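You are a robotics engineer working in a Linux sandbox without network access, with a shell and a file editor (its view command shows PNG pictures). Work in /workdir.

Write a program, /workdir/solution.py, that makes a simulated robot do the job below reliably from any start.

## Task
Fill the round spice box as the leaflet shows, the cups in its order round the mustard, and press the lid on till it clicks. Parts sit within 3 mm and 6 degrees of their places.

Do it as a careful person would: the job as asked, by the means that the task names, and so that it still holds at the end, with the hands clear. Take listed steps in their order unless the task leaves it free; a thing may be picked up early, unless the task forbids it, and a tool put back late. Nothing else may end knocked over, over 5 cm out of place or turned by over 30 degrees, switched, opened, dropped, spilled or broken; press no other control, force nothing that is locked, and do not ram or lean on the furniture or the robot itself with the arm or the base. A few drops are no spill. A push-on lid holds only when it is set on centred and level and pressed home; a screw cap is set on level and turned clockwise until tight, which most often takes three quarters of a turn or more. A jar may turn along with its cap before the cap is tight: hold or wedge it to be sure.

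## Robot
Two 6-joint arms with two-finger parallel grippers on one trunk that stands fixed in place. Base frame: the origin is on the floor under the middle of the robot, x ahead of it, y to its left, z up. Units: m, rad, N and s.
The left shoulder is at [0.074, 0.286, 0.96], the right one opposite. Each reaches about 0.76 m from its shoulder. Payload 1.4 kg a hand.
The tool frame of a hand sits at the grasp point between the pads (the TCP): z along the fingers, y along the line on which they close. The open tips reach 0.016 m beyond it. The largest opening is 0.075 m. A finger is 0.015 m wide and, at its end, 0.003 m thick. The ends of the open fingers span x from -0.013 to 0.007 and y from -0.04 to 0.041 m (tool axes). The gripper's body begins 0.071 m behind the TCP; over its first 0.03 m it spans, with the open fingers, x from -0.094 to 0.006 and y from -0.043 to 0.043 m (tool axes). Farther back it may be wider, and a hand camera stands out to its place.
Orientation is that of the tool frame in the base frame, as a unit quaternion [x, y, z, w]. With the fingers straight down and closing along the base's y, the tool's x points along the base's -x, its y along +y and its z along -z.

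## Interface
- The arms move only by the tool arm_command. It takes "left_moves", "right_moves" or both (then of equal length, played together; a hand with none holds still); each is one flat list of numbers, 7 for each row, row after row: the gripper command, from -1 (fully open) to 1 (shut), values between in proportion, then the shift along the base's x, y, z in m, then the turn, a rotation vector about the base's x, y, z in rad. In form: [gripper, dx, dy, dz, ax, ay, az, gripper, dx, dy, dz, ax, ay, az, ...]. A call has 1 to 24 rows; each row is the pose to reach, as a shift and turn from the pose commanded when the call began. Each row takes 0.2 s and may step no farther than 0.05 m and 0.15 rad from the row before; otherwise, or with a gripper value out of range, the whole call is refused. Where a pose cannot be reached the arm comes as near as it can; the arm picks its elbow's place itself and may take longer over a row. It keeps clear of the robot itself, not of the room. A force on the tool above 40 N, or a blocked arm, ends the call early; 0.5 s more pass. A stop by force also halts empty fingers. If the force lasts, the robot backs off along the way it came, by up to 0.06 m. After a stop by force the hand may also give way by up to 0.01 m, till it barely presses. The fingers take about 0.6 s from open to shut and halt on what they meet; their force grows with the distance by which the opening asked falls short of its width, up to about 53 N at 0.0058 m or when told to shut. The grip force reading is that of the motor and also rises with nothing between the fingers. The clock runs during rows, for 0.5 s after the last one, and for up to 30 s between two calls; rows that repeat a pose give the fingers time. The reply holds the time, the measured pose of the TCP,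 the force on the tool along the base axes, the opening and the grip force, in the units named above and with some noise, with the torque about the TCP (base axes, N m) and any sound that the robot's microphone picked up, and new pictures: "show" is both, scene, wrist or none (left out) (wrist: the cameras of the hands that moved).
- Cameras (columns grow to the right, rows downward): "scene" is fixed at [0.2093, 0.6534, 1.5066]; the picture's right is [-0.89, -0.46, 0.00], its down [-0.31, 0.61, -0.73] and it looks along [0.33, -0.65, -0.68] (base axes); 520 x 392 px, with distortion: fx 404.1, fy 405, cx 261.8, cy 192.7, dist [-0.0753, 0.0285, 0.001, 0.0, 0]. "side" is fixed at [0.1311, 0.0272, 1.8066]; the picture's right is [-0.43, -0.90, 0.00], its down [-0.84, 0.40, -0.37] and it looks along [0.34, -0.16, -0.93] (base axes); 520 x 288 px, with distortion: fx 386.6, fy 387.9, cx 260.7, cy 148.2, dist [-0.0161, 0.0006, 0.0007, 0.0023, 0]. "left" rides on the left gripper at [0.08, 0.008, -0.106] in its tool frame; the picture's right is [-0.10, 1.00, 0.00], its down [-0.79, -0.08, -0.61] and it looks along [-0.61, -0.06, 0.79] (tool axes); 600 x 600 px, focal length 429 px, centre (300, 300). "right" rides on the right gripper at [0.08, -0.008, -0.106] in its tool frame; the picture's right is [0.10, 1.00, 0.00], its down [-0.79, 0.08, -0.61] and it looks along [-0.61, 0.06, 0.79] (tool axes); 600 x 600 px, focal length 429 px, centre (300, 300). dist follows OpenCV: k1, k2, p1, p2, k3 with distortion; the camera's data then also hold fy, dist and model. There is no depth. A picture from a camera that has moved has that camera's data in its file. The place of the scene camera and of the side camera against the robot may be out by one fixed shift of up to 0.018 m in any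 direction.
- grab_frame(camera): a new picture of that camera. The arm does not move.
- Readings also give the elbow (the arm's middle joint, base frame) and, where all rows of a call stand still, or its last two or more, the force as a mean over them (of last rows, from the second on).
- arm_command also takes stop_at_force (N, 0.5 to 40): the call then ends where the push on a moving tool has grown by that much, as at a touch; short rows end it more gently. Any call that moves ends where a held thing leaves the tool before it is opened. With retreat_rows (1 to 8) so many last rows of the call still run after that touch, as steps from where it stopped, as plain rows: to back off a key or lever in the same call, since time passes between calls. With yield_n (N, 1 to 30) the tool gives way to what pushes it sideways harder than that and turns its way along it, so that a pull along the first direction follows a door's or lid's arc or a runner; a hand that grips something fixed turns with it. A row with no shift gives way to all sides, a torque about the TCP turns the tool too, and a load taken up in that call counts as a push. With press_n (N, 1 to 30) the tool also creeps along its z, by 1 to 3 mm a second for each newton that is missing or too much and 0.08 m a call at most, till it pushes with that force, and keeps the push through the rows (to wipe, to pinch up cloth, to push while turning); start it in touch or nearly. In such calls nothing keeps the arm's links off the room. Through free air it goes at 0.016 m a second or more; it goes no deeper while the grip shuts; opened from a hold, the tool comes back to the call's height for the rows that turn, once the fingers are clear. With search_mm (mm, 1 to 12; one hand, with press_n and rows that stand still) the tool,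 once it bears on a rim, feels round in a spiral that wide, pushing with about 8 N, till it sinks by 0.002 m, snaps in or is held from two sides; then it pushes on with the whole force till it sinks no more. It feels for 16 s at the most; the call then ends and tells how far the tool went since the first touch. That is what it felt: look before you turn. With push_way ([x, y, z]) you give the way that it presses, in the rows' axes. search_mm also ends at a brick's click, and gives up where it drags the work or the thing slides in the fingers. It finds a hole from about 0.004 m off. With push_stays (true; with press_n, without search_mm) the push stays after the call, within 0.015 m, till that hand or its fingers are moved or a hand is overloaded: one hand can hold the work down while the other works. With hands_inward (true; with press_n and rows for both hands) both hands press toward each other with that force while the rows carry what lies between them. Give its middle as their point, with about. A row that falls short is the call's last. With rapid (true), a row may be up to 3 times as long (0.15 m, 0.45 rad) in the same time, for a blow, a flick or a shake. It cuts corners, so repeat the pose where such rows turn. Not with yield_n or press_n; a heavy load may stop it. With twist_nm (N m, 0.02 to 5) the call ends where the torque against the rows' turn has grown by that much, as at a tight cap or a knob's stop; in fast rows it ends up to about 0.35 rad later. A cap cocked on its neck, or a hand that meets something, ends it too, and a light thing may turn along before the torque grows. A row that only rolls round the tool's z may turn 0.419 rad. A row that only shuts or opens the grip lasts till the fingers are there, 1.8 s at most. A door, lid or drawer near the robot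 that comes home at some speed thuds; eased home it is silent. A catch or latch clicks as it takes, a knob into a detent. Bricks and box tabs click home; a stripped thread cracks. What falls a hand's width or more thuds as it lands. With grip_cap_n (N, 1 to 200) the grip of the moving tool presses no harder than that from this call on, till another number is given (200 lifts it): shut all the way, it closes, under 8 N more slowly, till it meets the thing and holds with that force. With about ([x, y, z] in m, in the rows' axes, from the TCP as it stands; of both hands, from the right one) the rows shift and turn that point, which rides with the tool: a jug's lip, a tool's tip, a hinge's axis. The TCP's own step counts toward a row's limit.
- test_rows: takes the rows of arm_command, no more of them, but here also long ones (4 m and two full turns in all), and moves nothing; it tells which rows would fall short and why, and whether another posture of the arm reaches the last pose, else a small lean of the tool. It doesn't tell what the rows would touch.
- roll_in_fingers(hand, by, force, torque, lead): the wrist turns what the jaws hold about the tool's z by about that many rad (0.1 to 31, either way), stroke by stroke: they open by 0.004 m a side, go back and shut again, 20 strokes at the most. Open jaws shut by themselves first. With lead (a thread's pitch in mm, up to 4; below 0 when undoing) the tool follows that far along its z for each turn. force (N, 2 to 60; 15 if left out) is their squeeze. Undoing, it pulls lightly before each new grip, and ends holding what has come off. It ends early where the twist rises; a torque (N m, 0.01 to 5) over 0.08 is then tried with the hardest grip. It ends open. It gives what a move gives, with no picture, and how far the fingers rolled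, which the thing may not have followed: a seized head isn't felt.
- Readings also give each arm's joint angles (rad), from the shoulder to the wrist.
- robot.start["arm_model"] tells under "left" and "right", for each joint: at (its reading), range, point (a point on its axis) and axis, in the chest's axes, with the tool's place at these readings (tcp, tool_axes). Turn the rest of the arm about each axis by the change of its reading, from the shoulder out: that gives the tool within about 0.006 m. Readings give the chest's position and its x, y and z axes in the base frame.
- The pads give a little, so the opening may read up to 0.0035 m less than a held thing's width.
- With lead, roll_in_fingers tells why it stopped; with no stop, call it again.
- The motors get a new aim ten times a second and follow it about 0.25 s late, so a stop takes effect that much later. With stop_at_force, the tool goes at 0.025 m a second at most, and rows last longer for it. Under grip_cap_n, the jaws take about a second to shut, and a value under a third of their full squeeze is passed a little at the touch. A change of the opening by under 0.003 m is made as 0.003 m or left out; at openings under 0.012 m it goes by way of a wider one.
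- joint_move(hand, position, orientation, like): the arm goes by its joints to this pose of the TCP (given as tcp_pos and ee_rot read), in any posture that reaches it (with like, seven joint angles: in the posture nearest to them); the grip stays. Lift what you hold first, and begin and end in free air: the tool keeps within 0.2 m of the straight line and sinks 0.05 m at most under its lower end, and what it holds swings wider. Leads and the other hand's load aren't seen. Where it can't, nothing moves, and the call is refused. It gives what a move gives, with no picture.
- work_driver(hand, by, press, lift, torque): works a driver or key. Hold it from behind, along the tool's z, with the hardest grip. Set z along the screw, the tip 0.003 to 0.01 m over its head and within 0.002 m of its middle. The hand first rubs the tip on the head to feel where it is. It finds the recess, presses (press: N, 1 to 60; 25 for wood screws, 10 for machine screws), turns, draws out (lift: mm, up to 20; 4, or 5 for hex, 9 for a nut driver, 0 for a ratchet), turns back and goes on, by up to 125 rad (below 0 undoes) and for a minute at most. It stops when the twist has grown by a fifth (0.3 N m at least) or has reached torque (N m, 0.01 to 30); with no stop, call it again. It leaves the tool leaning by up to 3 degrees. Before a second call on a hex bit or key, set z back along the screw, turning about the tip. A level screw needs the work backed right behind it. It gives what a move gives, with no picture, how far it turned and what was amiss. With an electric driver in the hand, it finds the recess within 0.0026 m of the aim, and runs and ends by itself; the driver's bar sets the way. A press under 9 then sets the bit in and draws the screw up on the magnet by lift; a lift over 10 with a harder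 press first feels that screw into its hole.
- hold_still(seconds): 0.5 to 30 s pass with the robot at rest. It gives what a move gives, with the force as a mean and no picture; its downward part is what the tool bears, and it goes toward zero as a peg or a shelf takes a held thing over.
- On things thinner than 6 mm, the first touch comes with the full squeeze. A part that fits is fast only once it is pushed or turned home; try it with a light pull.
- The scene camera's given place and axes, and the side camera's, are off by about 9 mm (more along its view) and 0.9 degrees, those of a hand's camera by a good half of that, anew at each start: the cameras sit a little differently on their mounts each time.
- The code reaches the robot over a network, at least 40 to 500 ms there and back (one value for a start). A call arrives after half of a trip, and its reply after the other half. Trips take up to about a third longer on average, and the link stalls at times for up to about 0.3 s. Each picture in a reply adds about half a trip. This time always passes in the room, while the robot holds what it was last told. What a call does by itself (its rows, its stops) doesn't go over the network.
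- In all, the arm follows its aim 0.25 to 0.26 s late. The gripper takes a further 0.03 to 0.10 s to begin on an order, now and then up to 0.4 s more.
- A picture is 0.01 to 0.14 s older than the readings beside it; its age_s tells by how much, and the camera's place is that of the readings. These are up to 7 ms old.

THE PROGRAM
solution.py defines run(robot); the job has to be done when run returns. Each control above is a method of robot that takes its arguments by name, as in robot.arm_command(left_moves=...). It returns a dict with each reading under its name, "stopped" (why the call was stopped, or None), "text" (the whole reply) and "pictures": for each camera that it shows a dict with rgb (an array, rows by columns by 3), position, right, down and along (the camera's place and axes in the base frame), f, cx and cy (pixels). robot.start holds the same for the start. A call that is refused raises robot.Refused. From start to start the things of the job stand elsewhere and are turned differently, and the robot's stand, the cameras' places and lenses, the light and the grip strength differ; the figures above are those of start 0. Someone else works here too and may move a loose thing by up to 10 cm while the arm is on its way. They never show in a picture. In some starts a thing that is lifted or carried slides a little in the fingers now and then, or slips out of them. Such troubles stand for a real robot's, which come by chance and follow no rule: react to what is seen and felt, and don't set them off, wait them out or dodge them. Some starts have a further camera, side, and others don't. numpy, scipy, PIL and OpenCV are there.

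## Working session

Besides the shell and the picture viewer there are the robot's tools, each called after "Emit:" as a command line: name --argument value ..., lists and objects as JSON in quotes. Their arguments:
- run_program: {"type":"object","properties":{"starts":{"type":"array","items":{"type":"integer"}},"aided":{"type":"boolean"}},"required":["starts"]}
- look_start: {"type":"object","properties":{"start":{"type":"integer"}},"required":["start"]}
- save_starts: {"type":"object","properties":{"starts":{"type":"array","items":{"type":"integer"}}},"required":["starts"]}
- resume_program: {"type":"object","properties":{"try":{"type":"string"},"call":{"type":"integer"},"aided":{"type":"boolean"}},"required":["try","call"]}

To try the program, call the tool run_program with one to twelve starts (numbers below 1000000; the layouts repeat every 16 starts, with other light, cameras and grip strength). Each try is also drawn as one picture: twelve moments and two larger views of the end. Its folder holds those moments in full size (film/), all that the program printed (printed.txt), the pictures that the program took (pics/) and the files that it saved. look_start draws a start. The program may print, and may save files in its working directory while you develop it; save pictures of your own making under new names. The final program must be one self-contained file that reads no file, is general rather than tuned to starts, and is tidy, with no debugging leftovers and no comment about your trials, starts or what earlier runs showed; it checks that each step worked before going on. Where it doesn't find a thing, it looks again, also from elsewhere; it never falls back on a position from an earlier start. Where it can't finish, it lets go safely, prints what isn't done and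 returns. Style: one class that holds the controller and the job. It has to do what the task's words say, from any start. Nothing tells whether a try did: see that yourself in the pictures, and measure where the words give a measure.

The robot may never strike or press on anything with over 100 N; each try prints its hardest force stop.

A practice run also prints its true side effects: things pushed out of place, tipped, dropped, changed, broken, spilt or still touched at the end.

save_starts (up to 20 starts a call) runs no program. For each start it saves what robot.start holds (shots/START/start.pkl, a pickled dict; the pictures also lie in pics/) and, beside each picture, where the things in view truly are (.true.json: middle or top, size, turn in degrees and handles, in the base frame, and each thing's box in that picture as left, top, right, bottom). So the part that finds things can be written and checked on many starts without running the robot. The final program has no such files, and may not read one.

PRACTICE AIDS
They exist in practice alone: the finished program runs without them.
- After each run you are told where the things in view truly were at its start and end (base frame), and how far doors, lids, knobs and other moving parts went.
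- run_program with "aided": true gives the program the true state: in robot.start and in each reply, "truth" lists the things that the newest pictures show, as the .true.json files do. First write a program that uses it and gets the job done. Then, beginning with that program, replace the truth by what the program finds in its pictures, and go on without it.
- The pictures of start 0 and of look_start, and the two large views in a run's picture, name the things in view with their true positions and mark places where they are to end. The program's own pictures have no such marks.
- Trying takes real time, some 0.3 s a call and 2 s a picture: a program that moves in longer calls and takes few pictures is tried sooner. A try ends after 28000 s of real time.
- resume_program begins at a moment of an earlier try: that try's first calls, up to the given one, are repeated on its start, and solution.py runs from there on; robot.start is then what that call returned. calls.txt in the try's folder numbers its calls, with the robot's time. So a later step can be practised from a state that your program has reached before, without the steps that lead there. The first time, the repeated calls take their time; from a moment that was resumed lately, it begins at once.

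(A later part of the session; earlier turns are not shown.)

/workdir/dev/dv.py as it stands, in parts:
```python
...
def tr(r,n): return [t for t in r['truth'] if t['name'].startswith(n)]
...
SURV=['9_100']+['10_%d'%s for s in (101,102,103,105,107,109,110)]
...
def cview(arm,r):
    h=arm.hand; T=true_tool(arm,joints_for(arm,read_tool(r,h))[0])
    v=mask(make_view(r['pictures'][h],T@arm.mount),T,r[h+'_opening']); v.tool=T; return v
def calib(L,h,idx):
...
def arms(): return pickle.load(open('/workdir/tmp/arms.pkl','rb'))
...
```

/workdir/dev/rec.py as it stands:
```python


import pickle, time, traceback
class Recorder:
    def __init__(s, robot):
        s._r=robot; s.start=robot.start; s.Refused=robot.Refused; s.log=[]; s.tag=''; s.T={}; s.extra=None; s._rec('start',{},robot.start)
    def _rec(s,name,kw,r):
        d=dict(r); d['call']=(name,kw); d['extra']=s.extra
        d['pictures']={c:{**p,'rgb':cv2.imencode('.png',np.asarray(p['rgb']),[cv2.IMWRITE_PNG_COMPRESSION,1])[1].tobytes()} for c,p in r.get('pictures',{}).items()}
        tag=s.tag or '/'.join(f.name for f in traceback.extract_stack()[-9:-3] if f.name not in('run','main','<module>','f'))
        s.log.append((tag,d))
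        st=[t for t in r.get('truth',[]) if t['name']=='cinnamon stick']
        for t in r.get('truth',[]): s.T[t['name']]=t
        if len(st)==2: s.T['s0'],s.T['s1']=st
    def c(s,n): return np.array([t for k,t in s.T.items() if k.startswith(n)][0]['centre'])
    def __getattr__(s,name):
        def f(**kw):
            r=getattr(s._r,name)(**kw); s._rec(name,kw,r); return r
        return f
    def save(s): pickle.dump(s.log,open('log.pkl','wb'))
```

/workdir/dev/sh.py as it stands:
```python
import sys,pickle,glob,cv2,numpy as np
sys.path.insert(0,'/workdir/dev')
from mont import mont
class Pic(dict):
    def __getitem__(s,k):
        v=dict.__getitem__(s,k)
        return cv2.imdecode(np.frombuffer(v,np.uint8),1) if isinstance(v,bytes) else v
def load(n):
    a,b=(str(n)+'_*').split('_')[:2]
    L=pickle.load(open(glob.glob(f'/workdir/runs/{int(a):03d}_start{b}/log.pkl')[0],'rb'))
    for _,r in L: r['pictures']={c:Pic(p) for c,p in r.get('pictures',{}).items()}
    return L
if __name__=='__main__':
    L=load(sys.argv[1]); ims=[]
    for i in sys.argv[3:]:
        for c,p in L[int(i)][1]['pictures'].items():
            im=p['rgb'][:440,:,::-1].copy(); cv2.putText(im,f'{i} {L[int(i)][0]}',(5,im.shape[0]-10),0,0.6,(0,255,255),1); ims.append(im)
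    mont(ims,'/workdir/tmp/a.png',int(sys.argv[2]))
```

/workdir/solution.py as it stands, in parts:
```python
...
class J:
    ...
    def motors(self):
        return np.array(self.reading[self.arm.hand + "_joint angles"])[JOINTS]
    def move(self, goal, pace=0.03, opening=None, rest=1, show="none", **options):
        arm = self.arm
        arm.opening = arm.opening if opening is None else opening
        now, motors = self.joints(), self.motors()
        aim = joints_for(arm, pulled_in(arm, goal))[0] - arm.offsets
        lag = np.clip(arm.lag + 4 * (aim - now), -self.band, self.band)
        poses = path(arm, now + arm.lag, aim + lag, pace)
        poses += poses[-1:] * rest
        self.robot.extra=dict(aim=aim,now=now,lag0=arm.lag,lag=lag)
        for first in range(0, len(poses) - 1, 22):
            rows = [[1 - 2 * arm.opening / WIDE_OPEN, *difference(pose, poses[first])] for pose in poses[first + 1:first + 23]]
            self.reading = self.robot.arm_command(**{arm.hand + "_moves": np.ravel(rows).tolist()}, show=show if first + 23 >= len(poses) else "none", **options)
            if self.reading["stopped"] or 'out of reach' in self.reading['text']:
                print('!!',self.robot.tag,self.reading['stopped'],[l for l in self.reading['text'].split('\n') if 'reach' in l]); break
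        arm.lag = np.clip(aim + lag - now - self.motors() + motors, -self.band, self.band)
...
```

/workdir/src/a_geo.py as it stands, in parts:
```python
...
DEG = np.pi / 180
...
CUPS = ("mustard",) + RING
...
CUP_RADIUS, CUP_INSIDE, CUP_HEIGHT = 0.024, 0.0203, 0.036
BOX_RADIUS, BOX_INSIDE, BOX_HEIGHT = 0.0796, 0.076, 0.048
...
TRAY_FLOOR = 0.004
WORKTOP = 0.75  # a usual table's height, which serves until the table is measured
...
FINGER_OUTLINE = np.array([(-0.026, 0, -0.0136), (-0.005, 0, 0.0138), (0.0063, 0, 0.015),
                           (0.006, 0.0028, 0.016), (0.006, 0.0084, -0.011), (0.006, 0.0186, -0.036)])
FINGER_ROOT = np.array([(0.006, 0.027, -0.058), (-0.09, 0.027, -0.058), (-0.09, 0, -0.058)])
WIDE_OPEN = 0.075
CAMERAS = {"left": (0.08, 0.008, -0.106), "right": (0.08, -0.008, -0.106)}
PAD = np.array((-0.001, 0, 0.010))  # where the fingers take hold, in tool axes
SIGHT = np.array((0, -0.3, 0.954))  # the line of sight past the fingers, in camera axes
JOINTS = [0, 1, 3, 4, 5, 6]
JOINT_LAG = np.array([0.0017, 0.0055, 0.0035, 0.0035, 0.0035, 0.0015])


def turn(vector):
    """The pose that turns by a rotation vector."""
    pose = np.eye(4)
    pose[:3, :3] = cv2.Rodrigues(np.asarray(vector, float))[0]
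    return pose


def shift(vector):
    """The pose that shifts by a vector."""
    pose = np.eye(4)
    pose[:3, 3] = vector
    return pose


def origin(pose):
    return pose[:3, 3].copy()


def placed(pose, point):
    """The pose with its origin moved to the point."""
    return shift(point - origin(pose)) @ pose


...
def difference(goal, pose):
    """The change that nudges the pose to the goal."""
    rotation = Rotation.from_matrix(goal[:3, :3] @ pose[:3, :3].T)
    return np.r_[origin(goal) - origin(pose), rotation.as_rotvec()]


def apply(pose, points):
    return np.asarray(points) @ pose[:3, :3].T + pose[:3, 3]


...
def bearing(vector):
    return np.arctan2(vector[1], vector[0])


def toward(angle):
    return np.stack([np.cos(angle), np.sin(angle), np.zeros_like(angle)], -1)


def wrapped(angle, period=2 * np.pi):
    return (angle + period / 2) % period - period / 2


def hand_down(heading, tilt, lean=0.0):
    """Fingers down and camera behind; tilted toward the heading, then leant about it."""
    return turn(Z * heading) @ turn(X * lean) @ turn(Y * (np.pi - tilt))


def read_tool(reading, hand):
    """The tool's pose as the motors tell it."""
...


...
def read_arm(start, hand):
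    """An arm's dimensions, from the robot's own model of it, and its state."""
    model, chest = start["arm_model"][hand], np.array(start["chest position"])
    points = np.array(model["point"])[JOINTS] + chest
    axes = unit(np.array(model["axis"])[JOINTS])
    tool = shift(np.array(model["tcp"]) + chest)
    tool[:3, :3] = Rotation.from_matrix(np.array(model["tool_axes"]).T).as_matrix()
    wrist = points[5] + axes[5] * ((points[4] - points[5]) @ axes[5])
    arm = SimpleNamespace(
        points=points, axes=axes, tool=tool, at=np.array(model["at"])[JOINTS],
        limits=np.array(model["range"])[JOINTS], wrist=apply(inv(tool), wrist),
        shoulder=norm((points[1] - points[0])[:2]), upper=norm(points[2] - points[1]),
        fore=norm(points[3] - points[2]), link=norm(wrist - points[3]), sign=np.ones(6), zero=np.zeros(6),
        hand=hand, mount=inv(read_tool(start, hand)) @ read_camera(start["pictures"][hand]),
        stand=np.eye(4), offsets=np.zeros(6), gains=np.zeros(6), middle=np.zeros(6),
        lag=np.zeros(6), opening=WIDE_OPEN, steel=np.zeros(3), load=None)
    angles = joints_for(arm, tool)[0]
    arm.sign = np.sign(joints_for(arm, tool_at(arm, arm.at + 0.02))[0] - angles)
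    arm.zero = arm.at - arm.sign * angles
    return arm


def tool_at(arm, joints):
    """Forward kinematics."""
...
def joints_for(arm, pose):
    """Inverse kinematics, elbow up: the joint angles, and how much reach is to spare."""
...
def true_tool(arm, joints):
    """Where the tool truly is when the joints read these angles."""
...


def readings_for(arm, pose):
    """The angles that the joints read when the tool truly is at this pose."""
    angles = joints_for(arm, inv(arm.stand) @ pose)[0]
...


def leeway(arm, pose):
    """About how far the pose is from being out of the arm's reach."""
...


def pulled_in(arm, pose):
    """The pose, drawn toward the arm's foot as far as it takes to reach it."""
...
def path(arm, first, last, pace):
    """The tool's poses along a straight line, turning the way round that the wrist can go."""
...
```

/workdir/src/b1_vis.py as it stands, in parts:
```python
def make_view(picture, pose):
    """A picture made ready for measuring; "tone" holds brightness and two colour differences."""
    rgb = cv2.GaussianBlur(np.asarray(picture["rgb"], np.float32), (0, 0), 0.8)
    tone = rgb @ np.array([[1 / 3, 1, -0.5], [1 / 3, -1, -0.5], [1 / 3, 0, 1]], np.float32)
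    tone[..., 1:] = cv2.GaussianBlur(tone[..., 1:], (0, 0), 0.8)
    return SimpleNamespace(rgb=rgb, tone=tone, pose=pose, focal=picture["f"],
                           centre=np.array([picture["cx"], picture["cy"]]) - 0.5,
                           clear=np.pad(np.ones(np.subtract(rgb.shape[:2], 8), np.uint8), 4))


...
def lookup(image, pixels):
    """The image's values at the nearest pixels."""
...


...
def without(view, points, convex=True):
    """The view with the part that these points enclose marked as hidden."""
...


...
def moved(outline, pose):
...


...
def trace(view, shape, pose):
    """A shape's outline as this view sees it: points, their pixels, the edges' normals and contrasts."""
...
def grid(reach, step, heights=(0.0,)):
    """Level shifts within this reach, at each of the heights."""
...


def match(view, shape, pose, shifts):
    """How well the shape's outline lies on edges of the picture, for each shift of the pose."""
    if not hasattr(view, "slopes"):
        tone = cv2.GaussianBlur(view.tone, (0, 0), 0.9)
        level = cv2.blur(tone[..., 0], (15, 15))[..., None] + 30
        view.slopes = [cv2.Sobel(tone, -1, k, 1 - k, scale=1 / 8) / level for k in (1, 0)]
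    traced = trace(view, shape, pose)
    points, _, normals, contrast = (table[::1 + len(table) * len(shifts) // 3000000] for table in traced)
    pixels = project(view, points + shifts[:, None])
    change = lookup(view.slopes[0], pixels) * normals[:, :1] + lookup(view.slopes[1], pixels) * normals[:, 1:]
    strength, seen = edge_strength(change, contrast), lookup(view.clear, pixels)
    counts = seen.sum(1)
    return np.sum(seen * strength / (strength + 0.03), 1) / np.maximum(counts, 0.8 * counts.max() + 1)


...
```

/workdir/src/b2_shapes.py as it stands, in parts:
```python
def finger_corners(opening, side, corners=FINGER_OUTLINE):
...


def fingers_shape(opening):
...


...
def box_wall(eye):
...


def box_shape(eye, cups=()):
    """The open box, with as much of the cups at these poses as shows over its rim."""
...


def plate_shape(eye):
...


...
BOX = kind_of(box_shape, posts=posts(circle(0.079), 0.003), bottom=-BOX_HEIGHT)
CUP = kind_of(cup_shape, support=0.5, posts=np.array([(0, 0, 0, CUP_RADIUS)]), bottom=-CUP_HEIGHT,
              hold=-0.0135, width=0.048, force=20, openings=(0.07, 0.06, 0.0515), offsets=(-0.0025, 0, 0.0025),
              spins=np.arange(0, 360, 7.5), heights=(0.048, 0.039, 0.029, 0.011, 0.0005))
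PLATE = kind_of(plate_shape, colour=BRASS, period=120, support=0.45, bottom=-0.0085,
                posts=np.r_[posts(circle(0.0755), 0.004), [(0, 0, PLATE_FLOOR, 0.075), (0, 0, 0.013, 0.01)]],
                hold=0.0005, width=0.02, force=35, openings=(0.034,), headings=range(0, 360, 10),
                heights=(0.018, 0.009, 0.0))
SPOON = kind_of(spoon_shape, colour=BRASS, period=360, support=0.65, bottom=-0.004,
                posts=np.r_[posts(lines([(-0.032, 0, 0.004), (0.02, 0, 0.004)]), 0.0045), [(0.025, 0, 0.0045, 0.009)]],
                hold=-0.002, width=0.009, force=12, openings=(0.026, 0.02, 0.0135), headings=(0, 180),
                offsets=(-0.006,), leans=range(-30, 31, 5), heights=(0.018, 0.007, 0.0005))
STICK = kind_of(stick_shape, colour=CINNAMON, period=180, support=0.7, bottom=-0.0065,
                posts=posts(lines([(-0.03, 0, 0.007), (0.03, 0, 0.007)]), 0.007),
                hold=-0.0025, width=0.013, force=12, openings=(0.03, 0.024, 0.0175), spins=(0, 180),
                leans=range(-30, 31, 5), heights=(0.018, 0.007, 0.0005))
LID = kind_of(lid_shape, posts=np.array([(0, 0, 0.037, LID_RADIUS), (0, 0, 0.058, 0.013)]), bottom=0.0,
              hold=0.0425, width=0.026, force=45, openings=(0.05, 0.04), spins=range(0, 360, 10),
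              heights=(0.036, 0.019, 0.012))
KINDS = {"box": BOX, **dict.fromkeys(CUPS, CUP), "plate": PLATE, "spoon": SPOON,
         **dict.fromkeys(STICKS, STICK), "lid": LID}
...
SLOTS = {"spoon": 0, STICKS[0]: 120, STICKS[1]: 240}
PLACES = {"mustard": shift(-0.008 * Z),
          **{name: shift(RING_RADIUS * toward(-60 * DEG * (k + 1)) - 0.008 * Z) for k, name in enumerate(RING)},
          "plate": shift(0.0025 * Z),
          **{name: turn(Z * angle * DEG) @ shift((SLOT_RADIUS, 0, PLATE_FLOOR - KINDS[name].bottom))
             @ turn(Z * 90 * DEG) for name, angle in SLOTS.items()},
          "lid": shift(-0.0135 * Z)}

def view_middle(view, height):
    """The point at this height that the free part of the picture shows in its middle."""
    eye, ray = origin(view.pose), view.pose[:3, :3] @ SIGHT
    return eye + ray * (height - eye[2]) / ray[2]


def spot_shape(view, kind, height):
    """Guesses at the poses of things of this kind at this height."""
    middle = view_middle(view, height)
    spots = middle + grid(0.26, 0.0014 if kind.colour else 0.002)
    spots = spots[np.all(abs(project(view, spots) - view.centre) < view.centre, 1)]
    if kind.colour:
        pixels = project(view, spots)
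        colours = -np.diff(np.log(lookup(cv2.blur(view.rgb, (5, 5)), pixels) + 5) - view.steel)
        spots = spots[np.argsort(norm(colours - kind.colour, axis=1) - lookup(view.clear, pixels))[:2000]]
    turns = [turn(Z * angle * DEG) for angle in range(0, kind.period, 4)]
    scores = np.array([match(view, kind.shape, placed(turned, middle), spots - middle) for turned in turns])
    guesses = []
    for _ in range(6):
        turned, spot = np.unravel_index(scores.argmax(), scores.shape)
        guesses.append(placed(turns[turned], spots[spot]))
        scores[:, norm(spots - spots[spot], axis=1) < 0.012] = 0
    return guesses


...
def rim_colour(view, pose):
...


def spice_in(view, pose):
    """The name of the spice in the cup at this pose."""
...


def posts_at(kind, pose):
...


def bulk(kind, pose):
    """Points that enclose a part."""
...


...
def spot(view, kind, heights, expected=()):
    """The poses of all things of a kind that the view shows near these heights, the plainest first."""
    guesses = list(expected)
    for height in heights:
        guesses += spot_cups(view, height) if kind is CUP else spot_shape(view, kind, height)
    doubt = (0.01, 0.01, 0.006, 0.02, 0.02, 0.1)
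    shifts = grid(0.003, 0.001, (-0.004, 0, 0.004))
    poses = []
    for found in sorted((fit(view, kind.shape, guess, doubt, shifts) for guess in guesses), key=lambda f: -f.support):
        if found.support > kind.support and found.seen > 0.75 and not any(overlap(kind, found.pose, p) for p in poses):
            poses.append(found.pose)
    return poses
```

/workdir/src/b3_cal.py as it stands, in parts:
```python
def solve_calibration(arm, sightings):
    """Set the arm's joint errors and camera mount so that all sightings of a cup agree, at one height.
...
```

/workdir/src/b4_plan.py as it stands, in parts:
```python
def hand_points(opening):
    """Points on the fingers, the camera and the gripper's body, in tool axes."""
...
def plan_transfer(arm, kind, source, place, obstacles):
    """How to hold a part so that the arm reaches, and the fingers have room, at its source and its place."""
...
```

```bash
cd /workdir && cat >> src/b3_cal.py <<'E'


def solve_mount(arm, views):
    """Set the camera's place on the hand from where these views show the wide open fingers."""
    views = [make_view(view.picture, arm.mount) for view in views]
    shape = fingers_shape(WIDE_OPEN)
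    shifts = grid(0.024, 0.001, np.arange(-7, 8) * 0.003) @ arm.mount[:3, :3].T
    guess = shift(shifts[sum(match(view, shape, np.eye(4), shifts) for view in views[::2]).argmax()])
    astray = [origin(fit(view, shape, guess, [0.003] * 3 + [0.0001] * 3).pose) for view in views]
    arm.mount = shift(-np.median(astray, 0)) @ arm.mount
E
cat > src/c_job.py <<'E'


class SpiceBoxJob:
    """Steers both arms through the job. The left one brings plate and lid, the right one all else."""

    def __init__(self, robot):
        self.robot, self.reading = robot, robot.start
        self.left, self.right = read_arm(robot.start, "left"), read_arm(robot.start, "right")
        self.table = WORKTOP
        self.poses = {}  # where each thing was last seen
        self.packed = {}  # the parts in the box, each in the axes of what carries it
        self.tries = dict.fromkeys(PLACES, 0)

    # Moving

    def joints(self, arm):
        return joints_for(arm, read_tool(self.reading, arm.hand))[0]

    def motors(self, arm):
        return np.array(self.reading[arm.hand + "_joint angles"])[JOINTS]

    def tool(self, arm):
        return true_tool(arm, self.joints(arm))

    def opening(self, arm):
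        return self.reading[arm.hand + "_opening"]

    def send(self, arm, changes, **options):
        """Play these rows; tells whether they ran to their end."""
        rows = [[1 - 2 * arm.opening / WIDE_OPEN, *change] for change in changes]
        self.reading = self.robot.arm_command(**{arm.hand + "_moves": np.ravel(rows).tolist()}, **options)
        return not self.reading["stopped"] and "out of reach" not in self.reading["text"]

    def move(self, arm, goal, pace=0.035):
        """Go straight to a pose, leading each joint by as much as friction holds it back."""
        now, motors, goal = self.joints(arm), self.motors(arm), pulled_in(arm, goal)
        aim = readings_for(arm, goal)
        lag = np.clip(arm.lag + 4 * (aim - now), -JOINT_LAG, JOINT_LAG)
        poses = [tool_at(arm, readings_for(arm, pose) + lag) for pose in path(arm, self.tool(arm), goal, pace)]
        poses = [tool_at(arm, now + arm.lag)] + poses + poses[-1:]
        arrived = all(self.send(arm, [difference(pose, poses[first]) for pose in poses[first + 1:first + 23]])
                      for first in range(0, len(poses) - 1, 22))
        arm.lag = np.clip(aim + lag - now - self.motors(arm) + motors, -JOINT_LAG, JOINT_LAG)
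        return arrived

    def set_fingers(self, arm, opening, force=20):
        arm.opening = opening
        self.send(arm, np.zeros((4, 6)), grip_cap_n=force)

    def obstacles(self, but=None):
        return np.vstack([posts_at(KINDS[name], pose) for name, pose in self.poses.items() if name != but]
                         + [(0, 0, self.table, 2)])

    def lifted(self, arm, pose):
        """The pose, raised till the hand and its load are above all that stands on the table."""
        top = max(self.obstacles(arm.load and arm.load.name)[:, 2].max(), self.table + BOX_HEIGHT)
        if arm.load:
            lowest = bulk(KINDS[arm.load.name], pose @ arm.load.held)[:, 2].min() - 0.011
        else:
            lowest = apply(pose, hand_points(arm.opening))[:, 2].min() - 0.028
        return shift(max(top - lowest, 0) * Z) @ pose

    def rise(self, arm):
        above = self.lifted(arm, self.tool(arm))
        return above[2, 3] < self.tool(arm)[2, 3] + 0.004 or self.move(arm, above, 0.012)

    def travel(self, arm, goal):
        """Go up, and across to the goal or to a safe height over it."""
        return self.rise(arm) and self.move(arm, self.lifted(arm, goal), 0.025 if arm.load else 0.035)

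    def park(self, arm):
        self.travel(arm, placed(hand_down(0, 0), arm.points[0] * (1, 1, 0) + (0.3, 0, self.table + 0.2)))

    # Looking

    def view(self, arm):
        """A new picture from this hand's camera, with its own fingers marked as hiding the scene."""
        picture = self.robot.grab_frame(camera=arm.hand)["pictures"][arm.hand]
        view = make_view(picture, self.tool(arm) @ arm.mount)
        view.joints, view.steel = self.joints(arm), arm.steel
        view.clear[round(view.centre[1] + 0.33 * view.focal):] = 0
        for side in (1, -1):
            corners = finger_corners(self.opening(arm), side, np.r_[FINGER_OUTLINE, FINGER_ROOT])
            view = without(view, apply(self.tool(arm), corners), convex=False)
        return view

    def look_at(self, arm, point, heading=0, tilt=0, lean=0, distance=0.22):
        """Look at a point from these angles (in degrees), tilting further where reach is short."""
        heading = bearing(point - arm.points[0]) + heading * DEG
        for tilt in range(tilt, max(tilt, 25) + 1):
            pose = hand_down(heading, tilt * DEG, lean * DEG)
            pose = placed(pose, point - apply(pose @ arm.mount, distance * SIGHT))
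            if leeway(arm, pose) > 0.005:
                break
        self.rise(arm)
        arm.opening = WIDE_OPEN
        self.travel(arm, pose)
        return self.view(arm)

    def lookouts(self, arm, name):
        """Where to look for a thing, and from which side: at its last place, then all over the table."""
        for heading in (0, 40, -40):
            if name in self.poses:
                yield origin(self.poses[name]), heading
        inward = -np.sign(arm.points[0, 1])
        for reach, swing in product((0.48, 0.38, 0.58), (0, 25, 50, -25)):
            yield arm.points[0] * (1, 1, 0) + reach * toward(inward * swing * DEG) + (self.table + 0.02) * Z, 0

    def place_of(self, name):
        return self.poses[carrier(name)] @ PLACES[name]

    def notice(self, view, name):
        """Note where the view shows things of this one's kind; gives the names of those seen."""
        kind = KINDS[name]
        names = [other for other in KINDS if KINDS[other] is kind]
        heights = [self.table + TRAY_FLOOR - kind.bottom]
        if any(self.tries.get(other) for other in names) and kind is not CUP:
            heights.append(self.place_of(name)[2, 3])
        seen = {}
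        for pose in spot(view, kind, heights, [self.poses[other] for other in names if other in self.poses]):
            free = [other for other in names if other not in seen and (kind is not CUP or other == spice_in(view, pose))]
            if free:
                seen[min(free, key=lambda other: norm(origin(self.poses[other] - pose))
                         if other in self.poses else 0.03)] = pose
        for other, pose in seen.items():
            before = bearing(self.poses[other][:3, 0] if other in self.poses else -X)
            self.poses[other] = facing_like(kind, pose, before)
        return list(seen)

    def find(self, arm, name):
        """Look for a thing till it is seen in the middle of a picture; gives that view."""
        for point, heading in self.lookouts(arm, name):
            for _ in range(2):
                view = self.look_at(arm, point, heading)
                if name not in self.notice(view, name):
                    break
                if norm(origin(self.poses[name]) - point) < 0.04:
                    return view
                point = origin(self.poses[name])
        raise RuntimeError(f"the {name} cannot be found")

    def calibrate(self, arm):
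        """Measure an arm's errors by looking at the cups from many sides; gives the height of their rims."""
        arm.mount, rims = placed(arm.mount, CAMERAS[arm.hand]), self.table + TRAY_FLOOR + CUP_HEIGHT
        for point, heading in self.lookouts(arm, "mustard"):
            cups = spot(self.look_at(arm, point, heading, distance=0.27), CUP, [rims], tilt=0.05)
            if len(cups) < 4:
                continue
            middle = np.mean([origin(cup) for cup in cups], 0)
            views = [self.look_at(arm, middle, *angles) for angles in SURVEY]
            cups = [(view, cup) for view in views for cup in spot(view, CUP, [middle[2]], tilt=0.05)]
            if len(cups) < 2 * len(views):
                continue
            solve_mount(arm, views)
            arm.steel = np.median([rim_colour(view, cup) for view, cup in cups], 0)
            height, error = solve_calibration(
                arm, [(spice_in(view, cup), view.joints, origin(inv(view.pose) @ cup)) for view, cup in cups])
            if error < 0.0015:
                return height
        raise RuntimeError(f"the {arm.hand} arm cannot be calibrated on the cups")

    def carrier_shape(self, name):
        """The outline of what a part is set on."""
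        if name == "lid":
            plate = self.packed["plate"]
            return lambda eye: np.r_[box_wall(eye), moved(plate_shape(apply(inv(plate), eye)), plate)]
        if name in SLOTS:
            return plate_shape
        return lambda eye: box_shape(eye, [self.packed[cup] for cup in CUPS if cup in self.packed])

    def track(self, view, name, shape, doubt, reach=0.008):
        """Refine the pose of a thing that is about where it was; tells whether it is there."""
        heights = (0,) if doubt[2] < 0.001 else (-0.003, 0, 0.003)
        found = fit(view, shape, self.poses[name], doubt, grid(reach, 0.001, heights))
        there = found.support > 0.8 * KINDS[name].support and found.seen > 0.15
        if there:
            self.poses[name] = found.pose
        return there

    # Handling

    def holds(self, arm):
        """Whether the load is still in the fingers; forgets it if not."""
        if arm.load and self.opening(arm) < KINDS[arm.load.name].width - 0.005:
            arm.load = None
        return arm.load is not None

    def steer(self, arm, goal, heights, measure, tolerance):
        """Come down on a goal, lining up at each of these heights over it; measure() gives the goal anew."""
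        stage = misses = 0
        for _ in range(6 * len(heights)):
            self.move(arm, shift(heights[stage] * Z) @ goal, 0.01)
            goal = measure()
            if goal is None:
                return False
            error = difference(shift(heights[stage] * Z) @ goal, self.tool(arm))
            if norm(error[:2]) < tolerance[min(stage, 1)] + 0.0002 * misses and abs(error[2]) < 0.002 + 0.0002 * misses:
                stage, misses = stage + 1, 0
            elif misses == 3:
                stage, misses = 0, 0
            else:
                misses += 1
            if stage == len(heights):
                return True
        return False

    def pick(self, arm, name):
        """Take a part where it was last seen; tells whether the hand has it."""
        kind = KINDS[name]
        plan = plan_transfer(arm, kind, self.poses[name], self.place_of(name), self.obstacles(name))

        def measure():
            there = self.track(self.view(arm), name, kind.shape, (0.005, 0.005, 0.003, 0.004, 0.004, 0.05))
            return self.poses[name] @ plan.take if there else None

        arm.opening = plan.opening
        self.travel(arm, self.poses[name] @ plan.take)
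        if not self.steer(arm, self.poses[name] @ plan.take, (0.04, 0.019, 0), measure, (0.004, 0.0012)):
            return False
        self.set_fingers(arm, 0, kind.force)
        if abs(self.opening(arm) - kind.width) > 0.004:
            self.set_fingers(arm, plan.opening)
            return False
        self.packed.pop(name, None)
        arm.load = SimpleNamespace(name=name, held=plan.held, source=self.tool(arm) @ plan.held)
        return True

    def place(self, arm):
        """Bring the load to its place under the right hand's camera; tells whether it got there."""
        load, kind = arm.load, KINDS[arm.load.name]
        name, shape = load.name, self.carrier_shape(load.name)
        doubt = (0.003, 0.003, 0.002, 0.005, 0.005, 0.02)
        if arm is self.left:
            if not self.track(self.look_at(self.right, origin(self.poses["box"]), *WATCH), "box", shape, doubt):
                return False
            doubt = SLIDING

        def measure():
            if not self.holds(arm):
                return None
            view, tool = self.view(self.right), self.tool(arm)
            if arm is self.left:
                view = without(view, apply(tool, hand_points(self.opening(arm))))
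            self.poses[name] = tool @ load.held
            if not self.track(view, name, kind.shape, (0.003, 0.003, 0.003, 0.01, 0.01, 0.02)):
                return None
            load.held = inv(tool) @ self.poses[name]
            if not self.track(without(view, bulk(kind, self.poses[name])), carrier(name), shape, doubt):
                return None
            return self.place_of(name) @ inv(load.held)

        goal = self.place_of(name) @ inv(load.held)
        self.travel(arm, goal)
        return self.holds(arm) and self.steer(arm, goal, kind.heights, measure, (0.0008, 0.0008))

    def let_go(self, arm):
        self.set_fingers(arm, KINDS[arm.load.name].openings[-1])
        arm.load = None
        self.rise(arm)

    def put_back(self, arm):
        """Set down what the hand still holds where it was taken from."""
        if self.holds(arm):
            self.poses[arm.load.name] = arm.load.source
            goal = arm.load.source @ inv(arm.load.held)
            self.travel(arm, goal)
            self.move(arm, goal, 0.01)
            self.let_go(arm)

    def press_lid(self):
        """Press the held lid home; tells whether it clicked."""
        self.send(self.left, np.zeros((6, 6)), press_n=30, push_way=[0, 0, -1], search_mm=4)
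        return "click" in self.reading["text"]

    # The job

    def draw_box_near(self):
        """Hook the box by its rim and draw it to where both arms reach all of it, about level with the nearest cup."""
        arm = self.right
        line = max(arm.points[0, 0] + 0.35, min(self.poses[cup][0, 3] for cup in CUPS) - 0.03)
        for _ in range(4):
            middle = origin(self.poses["box"])
            if middle[0] < line + 0.012:
                return
            hook = shift(middle + (-0.04, 0, -0.014)) @ hand_down(bearing(middle - arm.points[0]), 20 * DEG) @ shift(-PAD)
            self.travel(arm, hook)
            if self.track(self.view(arm), "box", box_shape, (0.003, 0.003, 0.002, 0.005, 0.005, 0.02)):
                self.set_fingers(arm, 0.01)
                self.move(arm, hook, 0.012)
                self.move(arm, shift((line - middle[0] - 0.026) * X) @ hook, 0.008)
                self.move(arm, shift((line - middle[0] - 0.012) * X) @ hook, 0.008)
                self.poses["box"] = shift((line - middle[0]) * X) @ self.poses["box"]
            self.find(arm, "box")
        raise RuntimeError("the box cannot be brought within reach")

    def in_place(self, name):
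        """Whether a part was last seen well within the 3 mm and 6 degrees that are allowed."""
        if name not in self.packed:
            return False
        place = PLACES[name]
        error = difference(facing_like(KINDS[name], self.packed[name], bearing(place[:3, 0])), place)
        share = min(0.55 + 0.12 * self.tries[name], 0.95)
        return norm(error[:3]) < 0.003 * share and norm(error[3:]) < 6 * DEG * share

    def inspect(self, names, view):
        """Note which of these parts the view shows in the box, and where."""
        seen, base = self.notice(view, names[0]), carrier(names[0])
        if KINDS[names[-1]] is not KINDS[names[0]]:
            seen += self.notice(view, names[-1])
        turns = [wrapped(bearing(origin(inv(self.poses[base]) @ self.poses[cup])) - bearing(origin(PLACES[cup])))
                 for cup in RING if cup in seen and norm(origin(self.poses[cup] - self.place_of(cup))) < 0.01]
        self.poses[base] = self.poses[base] @ turn(Z * np.median(turns or 0))
        for name in names:
            self.packed.pop(name, None)
            if name in seen and norm(origin(self.poses[name] - self.poses[base])) < BOX_INSIDE:
                self.packed[name] = inv(self.poses[base]) @ self.poses[name]

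    def pack(self, arm, names):
        """Bring these parts to their places in turn, and go back to any that is not there."""
        while astray := [name for name in names if not self.in_place(name)]:
            name = astray[0]
            if self.tries[name] == 6:
                raise RuntimeError(f"the {name} will not go into its place")
            if arm is self.left:
                self.park(self.right)
            self.find(arm, name)
            self.tries[name] += 1
            if self.pick(arm, name) and self.place(arm):
                if name == "lid":
                    self.press_lid()
                self.let_go(arm)
            self.put_back(arm)
            if arm is self.left:
                self.park(arm)
                view = self.view(self.right)
                self.track(view, "box", box_wall, SLIDING)
            else:
                view = self.find(arm, carrier(name))
            self.inspect(names, view)

    def fill(self):
        self.park(self.left)
        self.table = self.calibrate(self.right) - CUP_HEIGHT - TRAY_FLOOR
        for name in CUPS + ("box",):
            if name not in self.poses:
                self.find(self.right, name)
        self.draw_box_near()
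        away = bearing(origin(self.poses["box"]) - self.right.points[0])
        self.poses["box"] = facing_like(BOX, self.poses["box"], away + 188 * DEG)
        self.pack(self.right, CUPS)
        self.park(self.right)
        self.calibrate(self.left)
        box = self.poses["box"]
        self.find(self.left, "box")
        self.left.stand, self.poses["box"] = shift(origin(box - self.poses["box"])), box
        self.find(self.left, "lid")
        self.pack(self.left, ("plate",))
        self.pack(self.right, tuple(SLOTS))
        self.pack(self.left, ("lid",))

    def run(self):
        try:
            self.fill()
        except (RuntimeError, self.robot.Refused) as trouble:
            print(f"Stopped: {trouble}. Not done:", ", ".join(name for name in PLACES if not self.in_place(name)))
        for arm in (self.left, self.right):
            self.put_back(arm)
            self.park(arm)


def run(robot):
    SpiceBoxJob(robot).run()
E
python3 - <<'E'
s=open('/workdir/src/b2_shapes.py').read()
s=s.replace('''def view_middle''','''def carrier(name):
    return "plate" if name in SLOTS else "box"


def facing_like(kind, pose, angle):
    """Of the poses in which a part looks the same as in this one, that whose x is nearest to a bearing."""
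    wanted = angle - bearing(pose[:3, 0])
    return pose @ turn(Z * (wanted - wrapped(wanted, kind.period * DEG)))


def view_middle''')
open('/workdir/src/b2_shapes.py','w').write(s)
s=open('/workdir/src/a_geo.py').read()
s=s.replace('''0.0035, 0.0015])
''','''0.0035, 0.0015])

# Ways to look at a point: heading, tilt and lean of the hand in degrees, and the camera's distance.
SURVEY = ((80, 0, -10, 0.2), (45, 15, 10, 0.2), (0, -8, 0, 0.2), (0, 25, 0, 0.22),
          (-45, 15, -10, 0.2), (-80, 0, 10, 0.2), (0, 0, 20, 0.18), (0, 0, -20, 0.18))
WATCH = (25, 33, 0, 0.32)

# How far a pose is in doubt: along x, y and z, and about them.
SLIDING = (0.003, 0.003, 0.00002, 0.0002, 0.0002, 0.01)
''')
open('/workdir/src/a_geo.py','w').write(s)
E
cat > dev/dbg.py <<'E'


# ---- development only ----
OUT = open('dbg.txt', 'w') if 'REPLAY' not in globals() else sys.stdout
FITS = []
_fit = fit
def fit(view, shape, guess, doubt, shifts=None, **k):
    f = _fit(view, shape, guess, doubt, shifts, **k); FITS.append(f); return f
def mm(v, k=1000): return '[' + ' '.join('%.1f' % (a * k) for a in v) + ']'
def d6(e): return mm(e[:3]) + mm(e[3:], 1 / DEG)
TN = {'box': ('round', .024), 'plate': ('inner', -.002), 'lid': ('spice box lid', -.029), 'spoon': ('little', 0), **{n: (n, .018) for n in CUPS}}
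class Dbg(SpiceBoxJob):
    def say(s, *a): print(len(s.robot.log) - 1, *a, file=OUT, flush=True)
    def true(s, n):
        T = s.robot.log[-1][1].get('truth', [])
        key, dz = TN.get(n, ('cinnamon', 0))
        c = [(np.array(t['centre']) + dz * Z, t) for t in T if t['name'].startswith(key)]
        return min(c, key=lambda c: norm(c[0] - origin(s.poses[n]))) if c and n in s.poses else (None, None)
    def rel(s, n):
        (a, t), (b, _) = s.true(n), s.true(carrier(n))
        if a is None or b is None: return ''
        return 'est-true %s yaw %.1f tilt %s' % (mm(origin(s.poses[n] - s.poses[carrier(n)]) - (a - b)), wrapped(bearing(s.poses[n][:3, 0]) - t['yaw'] * DEG, np.pi / 6) / DEG * (KINDS[n].period > 1), t['tilt'])
    def send(s, arm, changes, **o):
        ok = super().send(arm, changes, **o); r = s.reading
        extra = [l for l in r['text'].split('\n') if not l.startswith(('time', 'left_', 'right_', 'chest', 'left joints', 'right joints'))]
        if not ok or extra: s.say('!!', r['stopped'], extra, 'F', r[arm.hand + '_contact_force'], 'op', s.opening(arm))
        return ok
    def set_fingers(s, arm, opening, *a):
        super().set_fingers(arm, opening, *a); s.say('fingers', opening, s.opening(arm), s.reading[arm.hand + '_gripper_force'])
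    def calibrate(s, arm):
        z = super().calibrate(arm); s.say('cal', arm.hand, '%.4f' % z, mm(arm.offsets, 1 / DEG), mm(arm.gains), mm(origin(arm.mount))); return z
    def notice(s, view, name, *a, **k):
        n = len(FITS); seen = super().notice(view, name, *a, **k)
        s.say('notice', name, len(seen), name in seen, ' '.join('%.2f' % a for a in sorted((f.support for f in FITS[n:] if f.seen > .75), reverse=True)[:7]) if name not in CUPS else ''); return seen
    def track(s, view, name, shape, *a, **k):
        before = s.poses[name]; ok = super().track(view, name, shape, *a, **k); f = FITS[-1]
        s.line = getattr(s, 'line', '') + ' %s %.2f/%.2f %s' % (name[:5], f.support, f.seen, d6(difference(f.pose, before)))
        s.robot.log[-1][1].setdefault('marks', []).append(trace(view, shape, f.pose)[1][lookup(view.clear, trace(view, shape, f.pose)[1]) > 0])
        if not ok: s.say('LOST', s.line); s.line = ''
        return ok
    def steer(s, arm, goal, heights, measure, *a, **k):
        def m():
            s.line = ''; g = measure()
            if g is not None: s.say('  at', d6(difference(s.tool(arm), g)), s.line, s.rel(arm.load.name) if arm.load else '', 'Fz %.0f' % s.reading[arm.hand + '_contact_force'][2])
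            return g
        ok = super().steer(arm, goal, heights, m, *a, **k)
        if not ok: s.say('STEER FAILED')
        return ok
    def pick(s, arm, name):
        s.say('PICK', name, 'try', s.tries[name], mm(origin(s.poses[name])), 't', s.reading['time']); return super().pick(arm, name)
    def inspect(s, names, *a, **k):
        r = super().inspect(names, *a, **k)
        for n in names:
            if n in s.packed: s.say('  packed', n, s.in_place(n), d6(difference(facing_like(KINDS[n], s.packed[n], bearing(PLACES[n][:3, 0])), PLACES[n])), s.rel(n))
        return r
    def pack(s, arm, names):
        s.say('PACK', names)
        s.robot.log[-1][1]['state'] = pickle.dumps({k: v for k, v in vars(s).items() if k not in ('robot', 'reading')})
        return super().pack(arm, names)
def run(robot):
    R = Recorder(robot); t0 = time.time(); j = Dbg(R)
    try:
        if 'STATE' in globals():
            vars(j).update(pickle.loads(STATE)); j.fill = lambda: RESUME(j)
        j.run()
    finally:
        j.say('END real %.0f s, sim %.0f s' % (time.time() - t0, j.reading['time']), {k: v for k, v in j.tries.items() if v != 1})
        if 'REPLAY' not in globals(): R.save()
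E
cat > dev/build.sh <<'E'
#!/bin/bash
# dev/build.sh [dbg [extra files]]
cd /workdir
if [ "$1" = dbg ]; then shift; cat src/*.py dev/rec.py dev/dbg.py "$@" > solution.py; else cat src/*.py > solution.py; fi
python3 -m py_compile solution.py && wc -l solution.py
E
cat > dev/replay.py <<'E'
"""python3 dev/replay.py RUN : run the current sources against the recorded replies"""
import sys; sys.path.insert(0,'/workdir/dev')
from sh import *
REPLAY=True
for f in sorted(glob.glob('/workdir/src/*.py'))+['/workdir/dev/rec.py','/workdir/dev/dbg.py']: exec(compile(open(f).read(),f,'exec'))
class Fake:
    class Refused(Exception): pass
    def __init__(s,L): s.L=L; s.i=0; s.start=L[0][1]
    def __getattr__(s,name):
        def f(**kw):
            s.i+=1
            if s.i>=len(s.L) or s.L[s.i][1]['call'][0]!=name: print('replay ends at',s.i); sys.stdout.flush(); import os; os._exit(0)
            return s.L[s.i][1]
        return f
if __name__=='__main__': run(Fake(load(sys.argv[1])))
E
chmod +x dev/build.sh; dev/build.sh dbg; python3 --version
cat > tmp/t.py <<'E'
import sys,time; sys.path.insert(0,'/workdir/dev')
from dv import *
A=arms(); _f=fit; FS=[]
import dv
def ff(*a,**k): f=_f(*a,**k); FS.append(f); return f
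dv.fit=ff
for key in SURV:
    L=load(key); R=A[key]; Lf=read_arm(L[0][1],'left')
    for i,(t,r) in enumerate(L):
        for tag,kind,tn,h in (('box',BOX,'round',.024),('spoon',SPOON,'little',0),('spoon',STICK,'cinn',0),('plate',PLATE,'inner',-.002),('lid',LID,'spice box lid',-.029)):
            if t!=tag or L[i-1][0]==tag: continue
            v=cview(R if 'right' in r['pictures'] else Lf,r); v.steel=np.array([.1,.08,0]); FS.clear(); t0=time.time()
            Ps=spot(v,kind,[.744-kind.bottom]); T=[np.array(a['centre'])+h*Z for a in tr(r,tn)]
            print(key,i,tn[:6],'%.1fs'%(time.time()-t0),[('%.2f'%[f.support for f in FS if f.pose is p][0],(min((origin(p)-c for c in T),key=norm)*1000).round().tolist()) for p in Ps], '' if Ps else [('%.2f/%.2f'%(f.support,f.seen)) for f in FS])
E
python3 tmp/t.py
```

```text
1106 solution.py
Python 3.13.15
9_100 13 round 0.6s [('0.82', [-0.0, 3.0, 0.0])] 
9_100 15 little 3.1s [('0.94', [3.0, 1.0, -1.0])] 
9_100 15 cinn 1.3s [('0.98', [1.0, 1.0, -1.0]), ('0.92', [1.0, 1.0, -1.0])] 
9_100 19 inner 6.5s [] ['0.37/0.96', '0.23/1.00', '0.29/0.97', '0.31/0.90', '0.31/0.86', '0.26/0.98']
9_100 21 spice  0.5s [] ['0.52/1.00', '0.31/0.98', '0.29/0.98', '0.23/0.98', '0.38/0.46', '0.29/0.93']
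10_101 13 round 0.5s [('0.87', [3.0, 3.0, 1.0])] 
10_101 15 little 3.4s [('0.93', [5.0, -1.0, -1.0])] 
10_101 15 cinn 1.4s [('1.00', [3.0, -1.0, -0.0]), ('0.92', [4.0, 0.0, -2.0])] 
10_101 19 inner 6.1s [] ['0.32/0.94', '0.32/0.85', '0.25/0.98', '0.27/0.99', '0.32/0.99', '0.33/0.83']
10_101 21 spice  0.5s [('0.83', [7.0, 7.0, 2.0])] 
10_102 13 round 0.4s [('0.85', [1.0, 4.0, 1.0])] 
10_102 15 little 3.2s [('0.94', [8.0, -0.0, -0.0])] 
10_102 15 cinn 1.4s [('0.99', [5.0, -0.0, 0.0]), ('0.95', [8.0, 2.0, -5.0])] 
10_102 19 inner 6.4s [('0.65', [-7.0, 7.0, 2.0])] 
10_102 21 spice  0.5s [] ['0.44/0.73', '0.36/0.78', '0.39/0.73', '0.26/0.95', '0.35/0.72', '0.27/0.78']
10_103 13 round 0.5s [('0.82', [-1.0, 3.0, -1.0])] 
10_103 15 little 3.2s [('0.96', [3.0, -2.0, 0.0])] 
10_103 15 cinn 1.4s [('1.00', [1.0, -2.0, 0.0]), ('0.94', [2.0, -1.0, -2.0])] 
10_103 19 inner 6.2s [] ['0.36/0.95', '0.34/0.87', '0.34/0.82', '0.26/0.98', '0.33/0.94', '0.28/0.98']
10_103 21 spice  0.6s [('0.81', [12.0, -3.0, -4.0])] 
10_105 13 round 0.4s [('0.78', [2.0, 2.0, -0.0])] 
10_105 15 little 3.3s [('0.90', [3.0, -0.0, -2.0])] 
10_105 15 cinn 1.4s [('0.98', [1.0, 0.0, -1.0]), ('0.88', [2.0, 2.0, -4.0])] 
10_105 19 inner 6.4s [] ['0.30/0.94', '0.35/0.97', '0.24/1.00', '0.28/0.87', '0.24/0.98', '0.30/0.85']
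10_105 21 spice  0.6s [] ['0.46/0.97', '0.29/0.97', '0.27/0.97', '0.26/0.94', '0.29/0.97', '0.27/0.96']
10_107 13 round 0.5s [('0.87', [-7.0, -4.0, -5.0])] 
10_107 15 little 3.3s [('0.95', [-7.0, 0.0, -6.0])] 
10_107 15 cinn 1.4s [('1.00', [-10.0, 0.0, -5.0]), ('0.93', [-9.0, 1.0, -6.0])] 
10_107 19 inner 6.3s [] ['0.30/0.96', '0.28/0.98', '0.27/0.99', '0.32/0.86', '0.26/0.99', '0.28/0.94']
10_107 21 spice  0.5s [] ['0.40/0.97', '0.35/0.96', '0.31/0.95', '0.26/0.91', '0.28/0.97', '0.23/0.96']
10_109 13 round 0.5s [('0.82', [1.0, 4.0, 1.0])] 
10_109 15 little 3.5s [('0.95', [4.0, 0.0, -2.0])] 
10_109 15 cinn 1.4s [('1.00', [2.0, 0.0, -0.0]), ('0.93', [2.0, 1.0, -0.0])] 
10_109 19 inner 6.6s [] ['0.28/0.98', '0.26/0.93', '0.30/0.81', '0.29/0.93', '0.30/0.92', '0.21/1.00']
10_109 21 spice  0.6s [('0.81', [-9.0, 0.0, 10.0])] 
10_110 13 round 0.5s [('0.87', [-0.0, 3.0, -1.0])] 
10_110 15 little 3.7s [('0.96', [3.0, 0.0, -3.0])] 
10_110 15 cinn 1.4s [('0.98', [1.0, 1.0, -2.0]), ('0.96', [1.0, 1.0, -2.0])] 
10_110 19 inner 6.5s [] ['0.23/0.82', '0.22/0.82', '0.21/0.82', '0.22/0.98', '0.15/0.93', '0.17/0.92']
10_110 21 spice  0.5s [('0.73', [-12.0, 2.0, -1.0])] 
```

```bash
cd /workdir && python3 - <<'E'
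s=open('src/b1_vis.py').read()
s=s.replace('''def match(''','''def around(view, pose, reach, depth):
    """Level shifts within a reach, each also moved along the line of sight by up to this depth."""
    shifts = grid(reach, 0.001, np.arange(-round(depth / 0.003), round(depth / 0.003) + 1) * 0.003)
    ray = origin(pose) - origin(view.pose)
    return shifts + shifts[:, 2:] * (ray / ray[2] - Z)


def match(''')
open('src/b1_vis.py','w').write(s)
s=open('src/b2_shapes.py').read()
s=s.replace("[:2000]]","[:1200]]")
a=s.index("    doubt = (0.01, 0.01, 0.006")
b=s.index("        if found.support > kind.support")
s=s[:a]+'''    fits = [fit(view, kind.shape, guess, LOOSE, around(view, guess, 0.005, 0.009)) for guess in guesses]
    poses = []
    for found in sorted(fits, key=lambda found: -found.support):
'''+s[b:]
open('src/b2_shapes.py','w').write(s)
s=open('src/a_geo.py').read()
s=s.replace("SLIDING = (0.003, 0.003, 0.00002, 0.0002, 0.0002, 0.01)","LOOSE = (0.01, 0.01, 0.006, 0.03, 0.03, 0.1)\nLEVEL = (0.004, 0.004, 0.003, 0.004, 0.004, 0.03)\nSLIDING = (0.004, 0.004, 0.00002, 0.0002, 0.0002, 0.03)")
open('src/a_geo.py','w').write(s)
s=open('src/c_job.py').read()
s=s.replace(", tilt=0.05)",")")
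s=s.replace('''    def track(self, view, name, shape, doubt, reach=0.008):
        """Refine the pose of a thing that is about where it was; tells whether it is there."""
        heights = (0,) if doubt[2] < 0.001 else (-0.003, 0, 0.003)
        found = fit(view, shape, self.poses[name], doubt, grid(reach, 0.001, heights))
''','''    def track(self, view, name, shape, doubt=LEVEL):
        """Refine the pose of a thing that is about where it was; tells whether it is there."""
        found = fit(view, shape, self.poses[name], doubt, around(view, self.poses[name], 0.008, doubt[2]))
''')
s=s.replace(", (0.005, 0.005, 0.003, 0.004, 0.004, 0.05))",")").replace(", (0.003, 0.003, 0.002, 0.005, 0.005, 0.02))",")").replace("doubt = (0.003, 0.003, 0.002, 0.005, 0.005, 0.02)","doubt = LEVEL").replace(", (0.003, 0.003, 0.003, 0.01, 0.01, 0.02))",")")
s=s.replace('''        turns = [wrapped(bearing(origin(inv''','''        for name in seen:
            pose, place = self.poses[name], self.place_of(name)
            if name not in ("plate", "lid") and norm(origin(pose - place)) < 0.01 and pose[2, 2] > np.cos(8 * DEG):
                ray = origin(pose - view.pose)
                self.poses[name] = placed(place @ turn(Z * bearing((inv(place) @ pose)[:3, 0])),
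                                          origin(pose) + ray * (place - pose)[2, 3] / ray[2])
                self.track(view, name, KINDS[name].shape, SLIDING)
        turns = [wrapped(bearing(origin(inv''')
open('src/c_job.py','w').write(s)
E
dev/build.sh dbg
```

```text
1120 solution.py
```

Emit:
run_program --starts '[2]' --aided true

```text
start 2: the program crashed; ended at 34 s after 19 calls; force stops 0; side effects: none; picture: runs/011_start2/film.png
truly, at the start (base frame, m): round spice box middle [0.55, 0.004, 0.764], turned -74.0 degrees; mustard cup middle [0.495, -0.28, 0.762], turned -90.0 degrees; turmeric cup middle [0.41, -0.18, 0.762], turned -90.0 degrees; chilli powder cup middle [0.495, -0.18, 0.762], turned -90.0 degrees; urad dal cup middle [0.58, -0.18, 0.762], turned -90.0 degrees; cumin cup middle [0.41, -0.38, 0.762], turned -90.0 degrees; fennel cup middle [0.495, -0.38, 0.762], turned -90.0 degrees; chana dal cup middle [0.41, -0.28, 0.762], turned -90.0 degrees; inner plate middle [0.436, 0.258, 0.755], turned -93.0 degrees; cinnamon stick middle [0.565, -0.255, 0.751], turned -90.0 degrees; cinnamon stick middle [0.565, -0.345, 0.751], turned -90.0 degrees; little spice spoon middle [0.625, -0.355, 0.754], turned -90.0 degrees; spice box lid middle [0.595, 0.383, 0.773], turned -93.0 degrees; blue tray middle [0.519, 0.322, 0.747], turned -93.0 degrees; dishcloth middle [0.556, -0.597, 0.759], its own corners [[0.514, -0.574, 0.741], [0.511, -0.653, 0.747], [0.653, -0.644, 0.742], [0.7, -0.522, 0.741]], 27% lying open; navy tray middle [0.52, -0.28, 0.747], turned -90.0 degrees
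truly, at the end (base frame, m): round spice box middle [0.55, 0.004, 0.764], turned -74.0 degrees; mustard cup middle [0.495, -0.28, 0.762], turned -90.0 degrees; turmeric cup middle [0.41, -0.18, 0.762], turned -90.0 degrees; chilli powder cup middle [0.495, -0.18, 0.762], turned -90.0 degrees; urad dal cup middle [0.58, -0.18, 0.762], turned -90.0 degrees; cumin cup middle [0.41, -0.38, 0.762], turned -90.0 degrees; fennel cup middle [0.495, -0.38, 0.762], turned -90.0 degrees; chana dal cup middle [0.41, -0.28, 0.762], turned -90.0 degrees; inner plate middle [0.436, 0.258, 0.755], turned -93.0 degrees; cinnamon stick middle [0.565, -0.255, 0.751], turned -90.0 degrees; cinnamon stick middle [0.565, -0.345, 0.751], turned -90.0 degrees; little spice spoon middle [0.625, -0.355, 0.754], turned -90.0 degrees; spice box lid middle [0.595, 0.383, 0.773], turned -93.0 degrees; navy tray middle [0.52, -0.28, 0.747], turned -90.0 degrees; blue tray middle [0.519, 0.322, 0.747], turned -93.0 degrees; dishcloth middle [0.556, -0.597, 0.759], its own corners [[0.514, -0.574, 0.741], [0.511, -0.653, 0.747], [0.653, -0.644, 0.742], [0.7, -0.522, 0.741]], 27% lying open
Traceback (most recent call last):
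  File "solution.py", line 1117, in run
    j.run()
    ~~~~~^^
  File "solution.py", line 1023, in run
    self.fill()
    ~~~~~~~~~^^
  File "solution.py", line 1003, in fill
    self.table = self.calibrate(self.right) - CUP_HEIGHT - TRAY_FLOOR
                 ~~~~~~~~~~~~~~^^^^^^^^^^^^
  File "solution.py", line 1083, in calibrate
    z = super().calibrate(arm); s.say('cal', arm.hand, '%.4f' % z, mm(arm.offsets, 1 / DEG), mm(arm.gains), mm(origin(arm.mount))); return z
  File "solution.py", line 808, in calibrate
    solve_mount(arm, views)
    ~~~~~~~~~~~^^^^^^^^^^^^
  File "solution.py", line 605, in solve_mount
    views = [make_view(view.picture, arm.mount) for view in views]
                       ^^^^^^^^^^^^
AttributeError: 'types.SimpleNamespace' object has no attribute 'picture'
```

```bash
cd /workdir && sed -i 's/return SimpleNamespace(rgb=rgb, tone=tone/return SimpleNamespace(picture=picture, rgb=rgb, tone=tone/' src/b1_vis.py && python3 dev/replay.py 11 && dev/build.sh dbg
```

```text
19 cal right 0.7794 [0.0 -0.5 1.0 -1.2 0.0 -2.1] [-3.3 3.9 2.4 5.7 -2.3 -1.3] [76.3 -12.1 -103.1]
replay ends at 20
1120 solution.py
```

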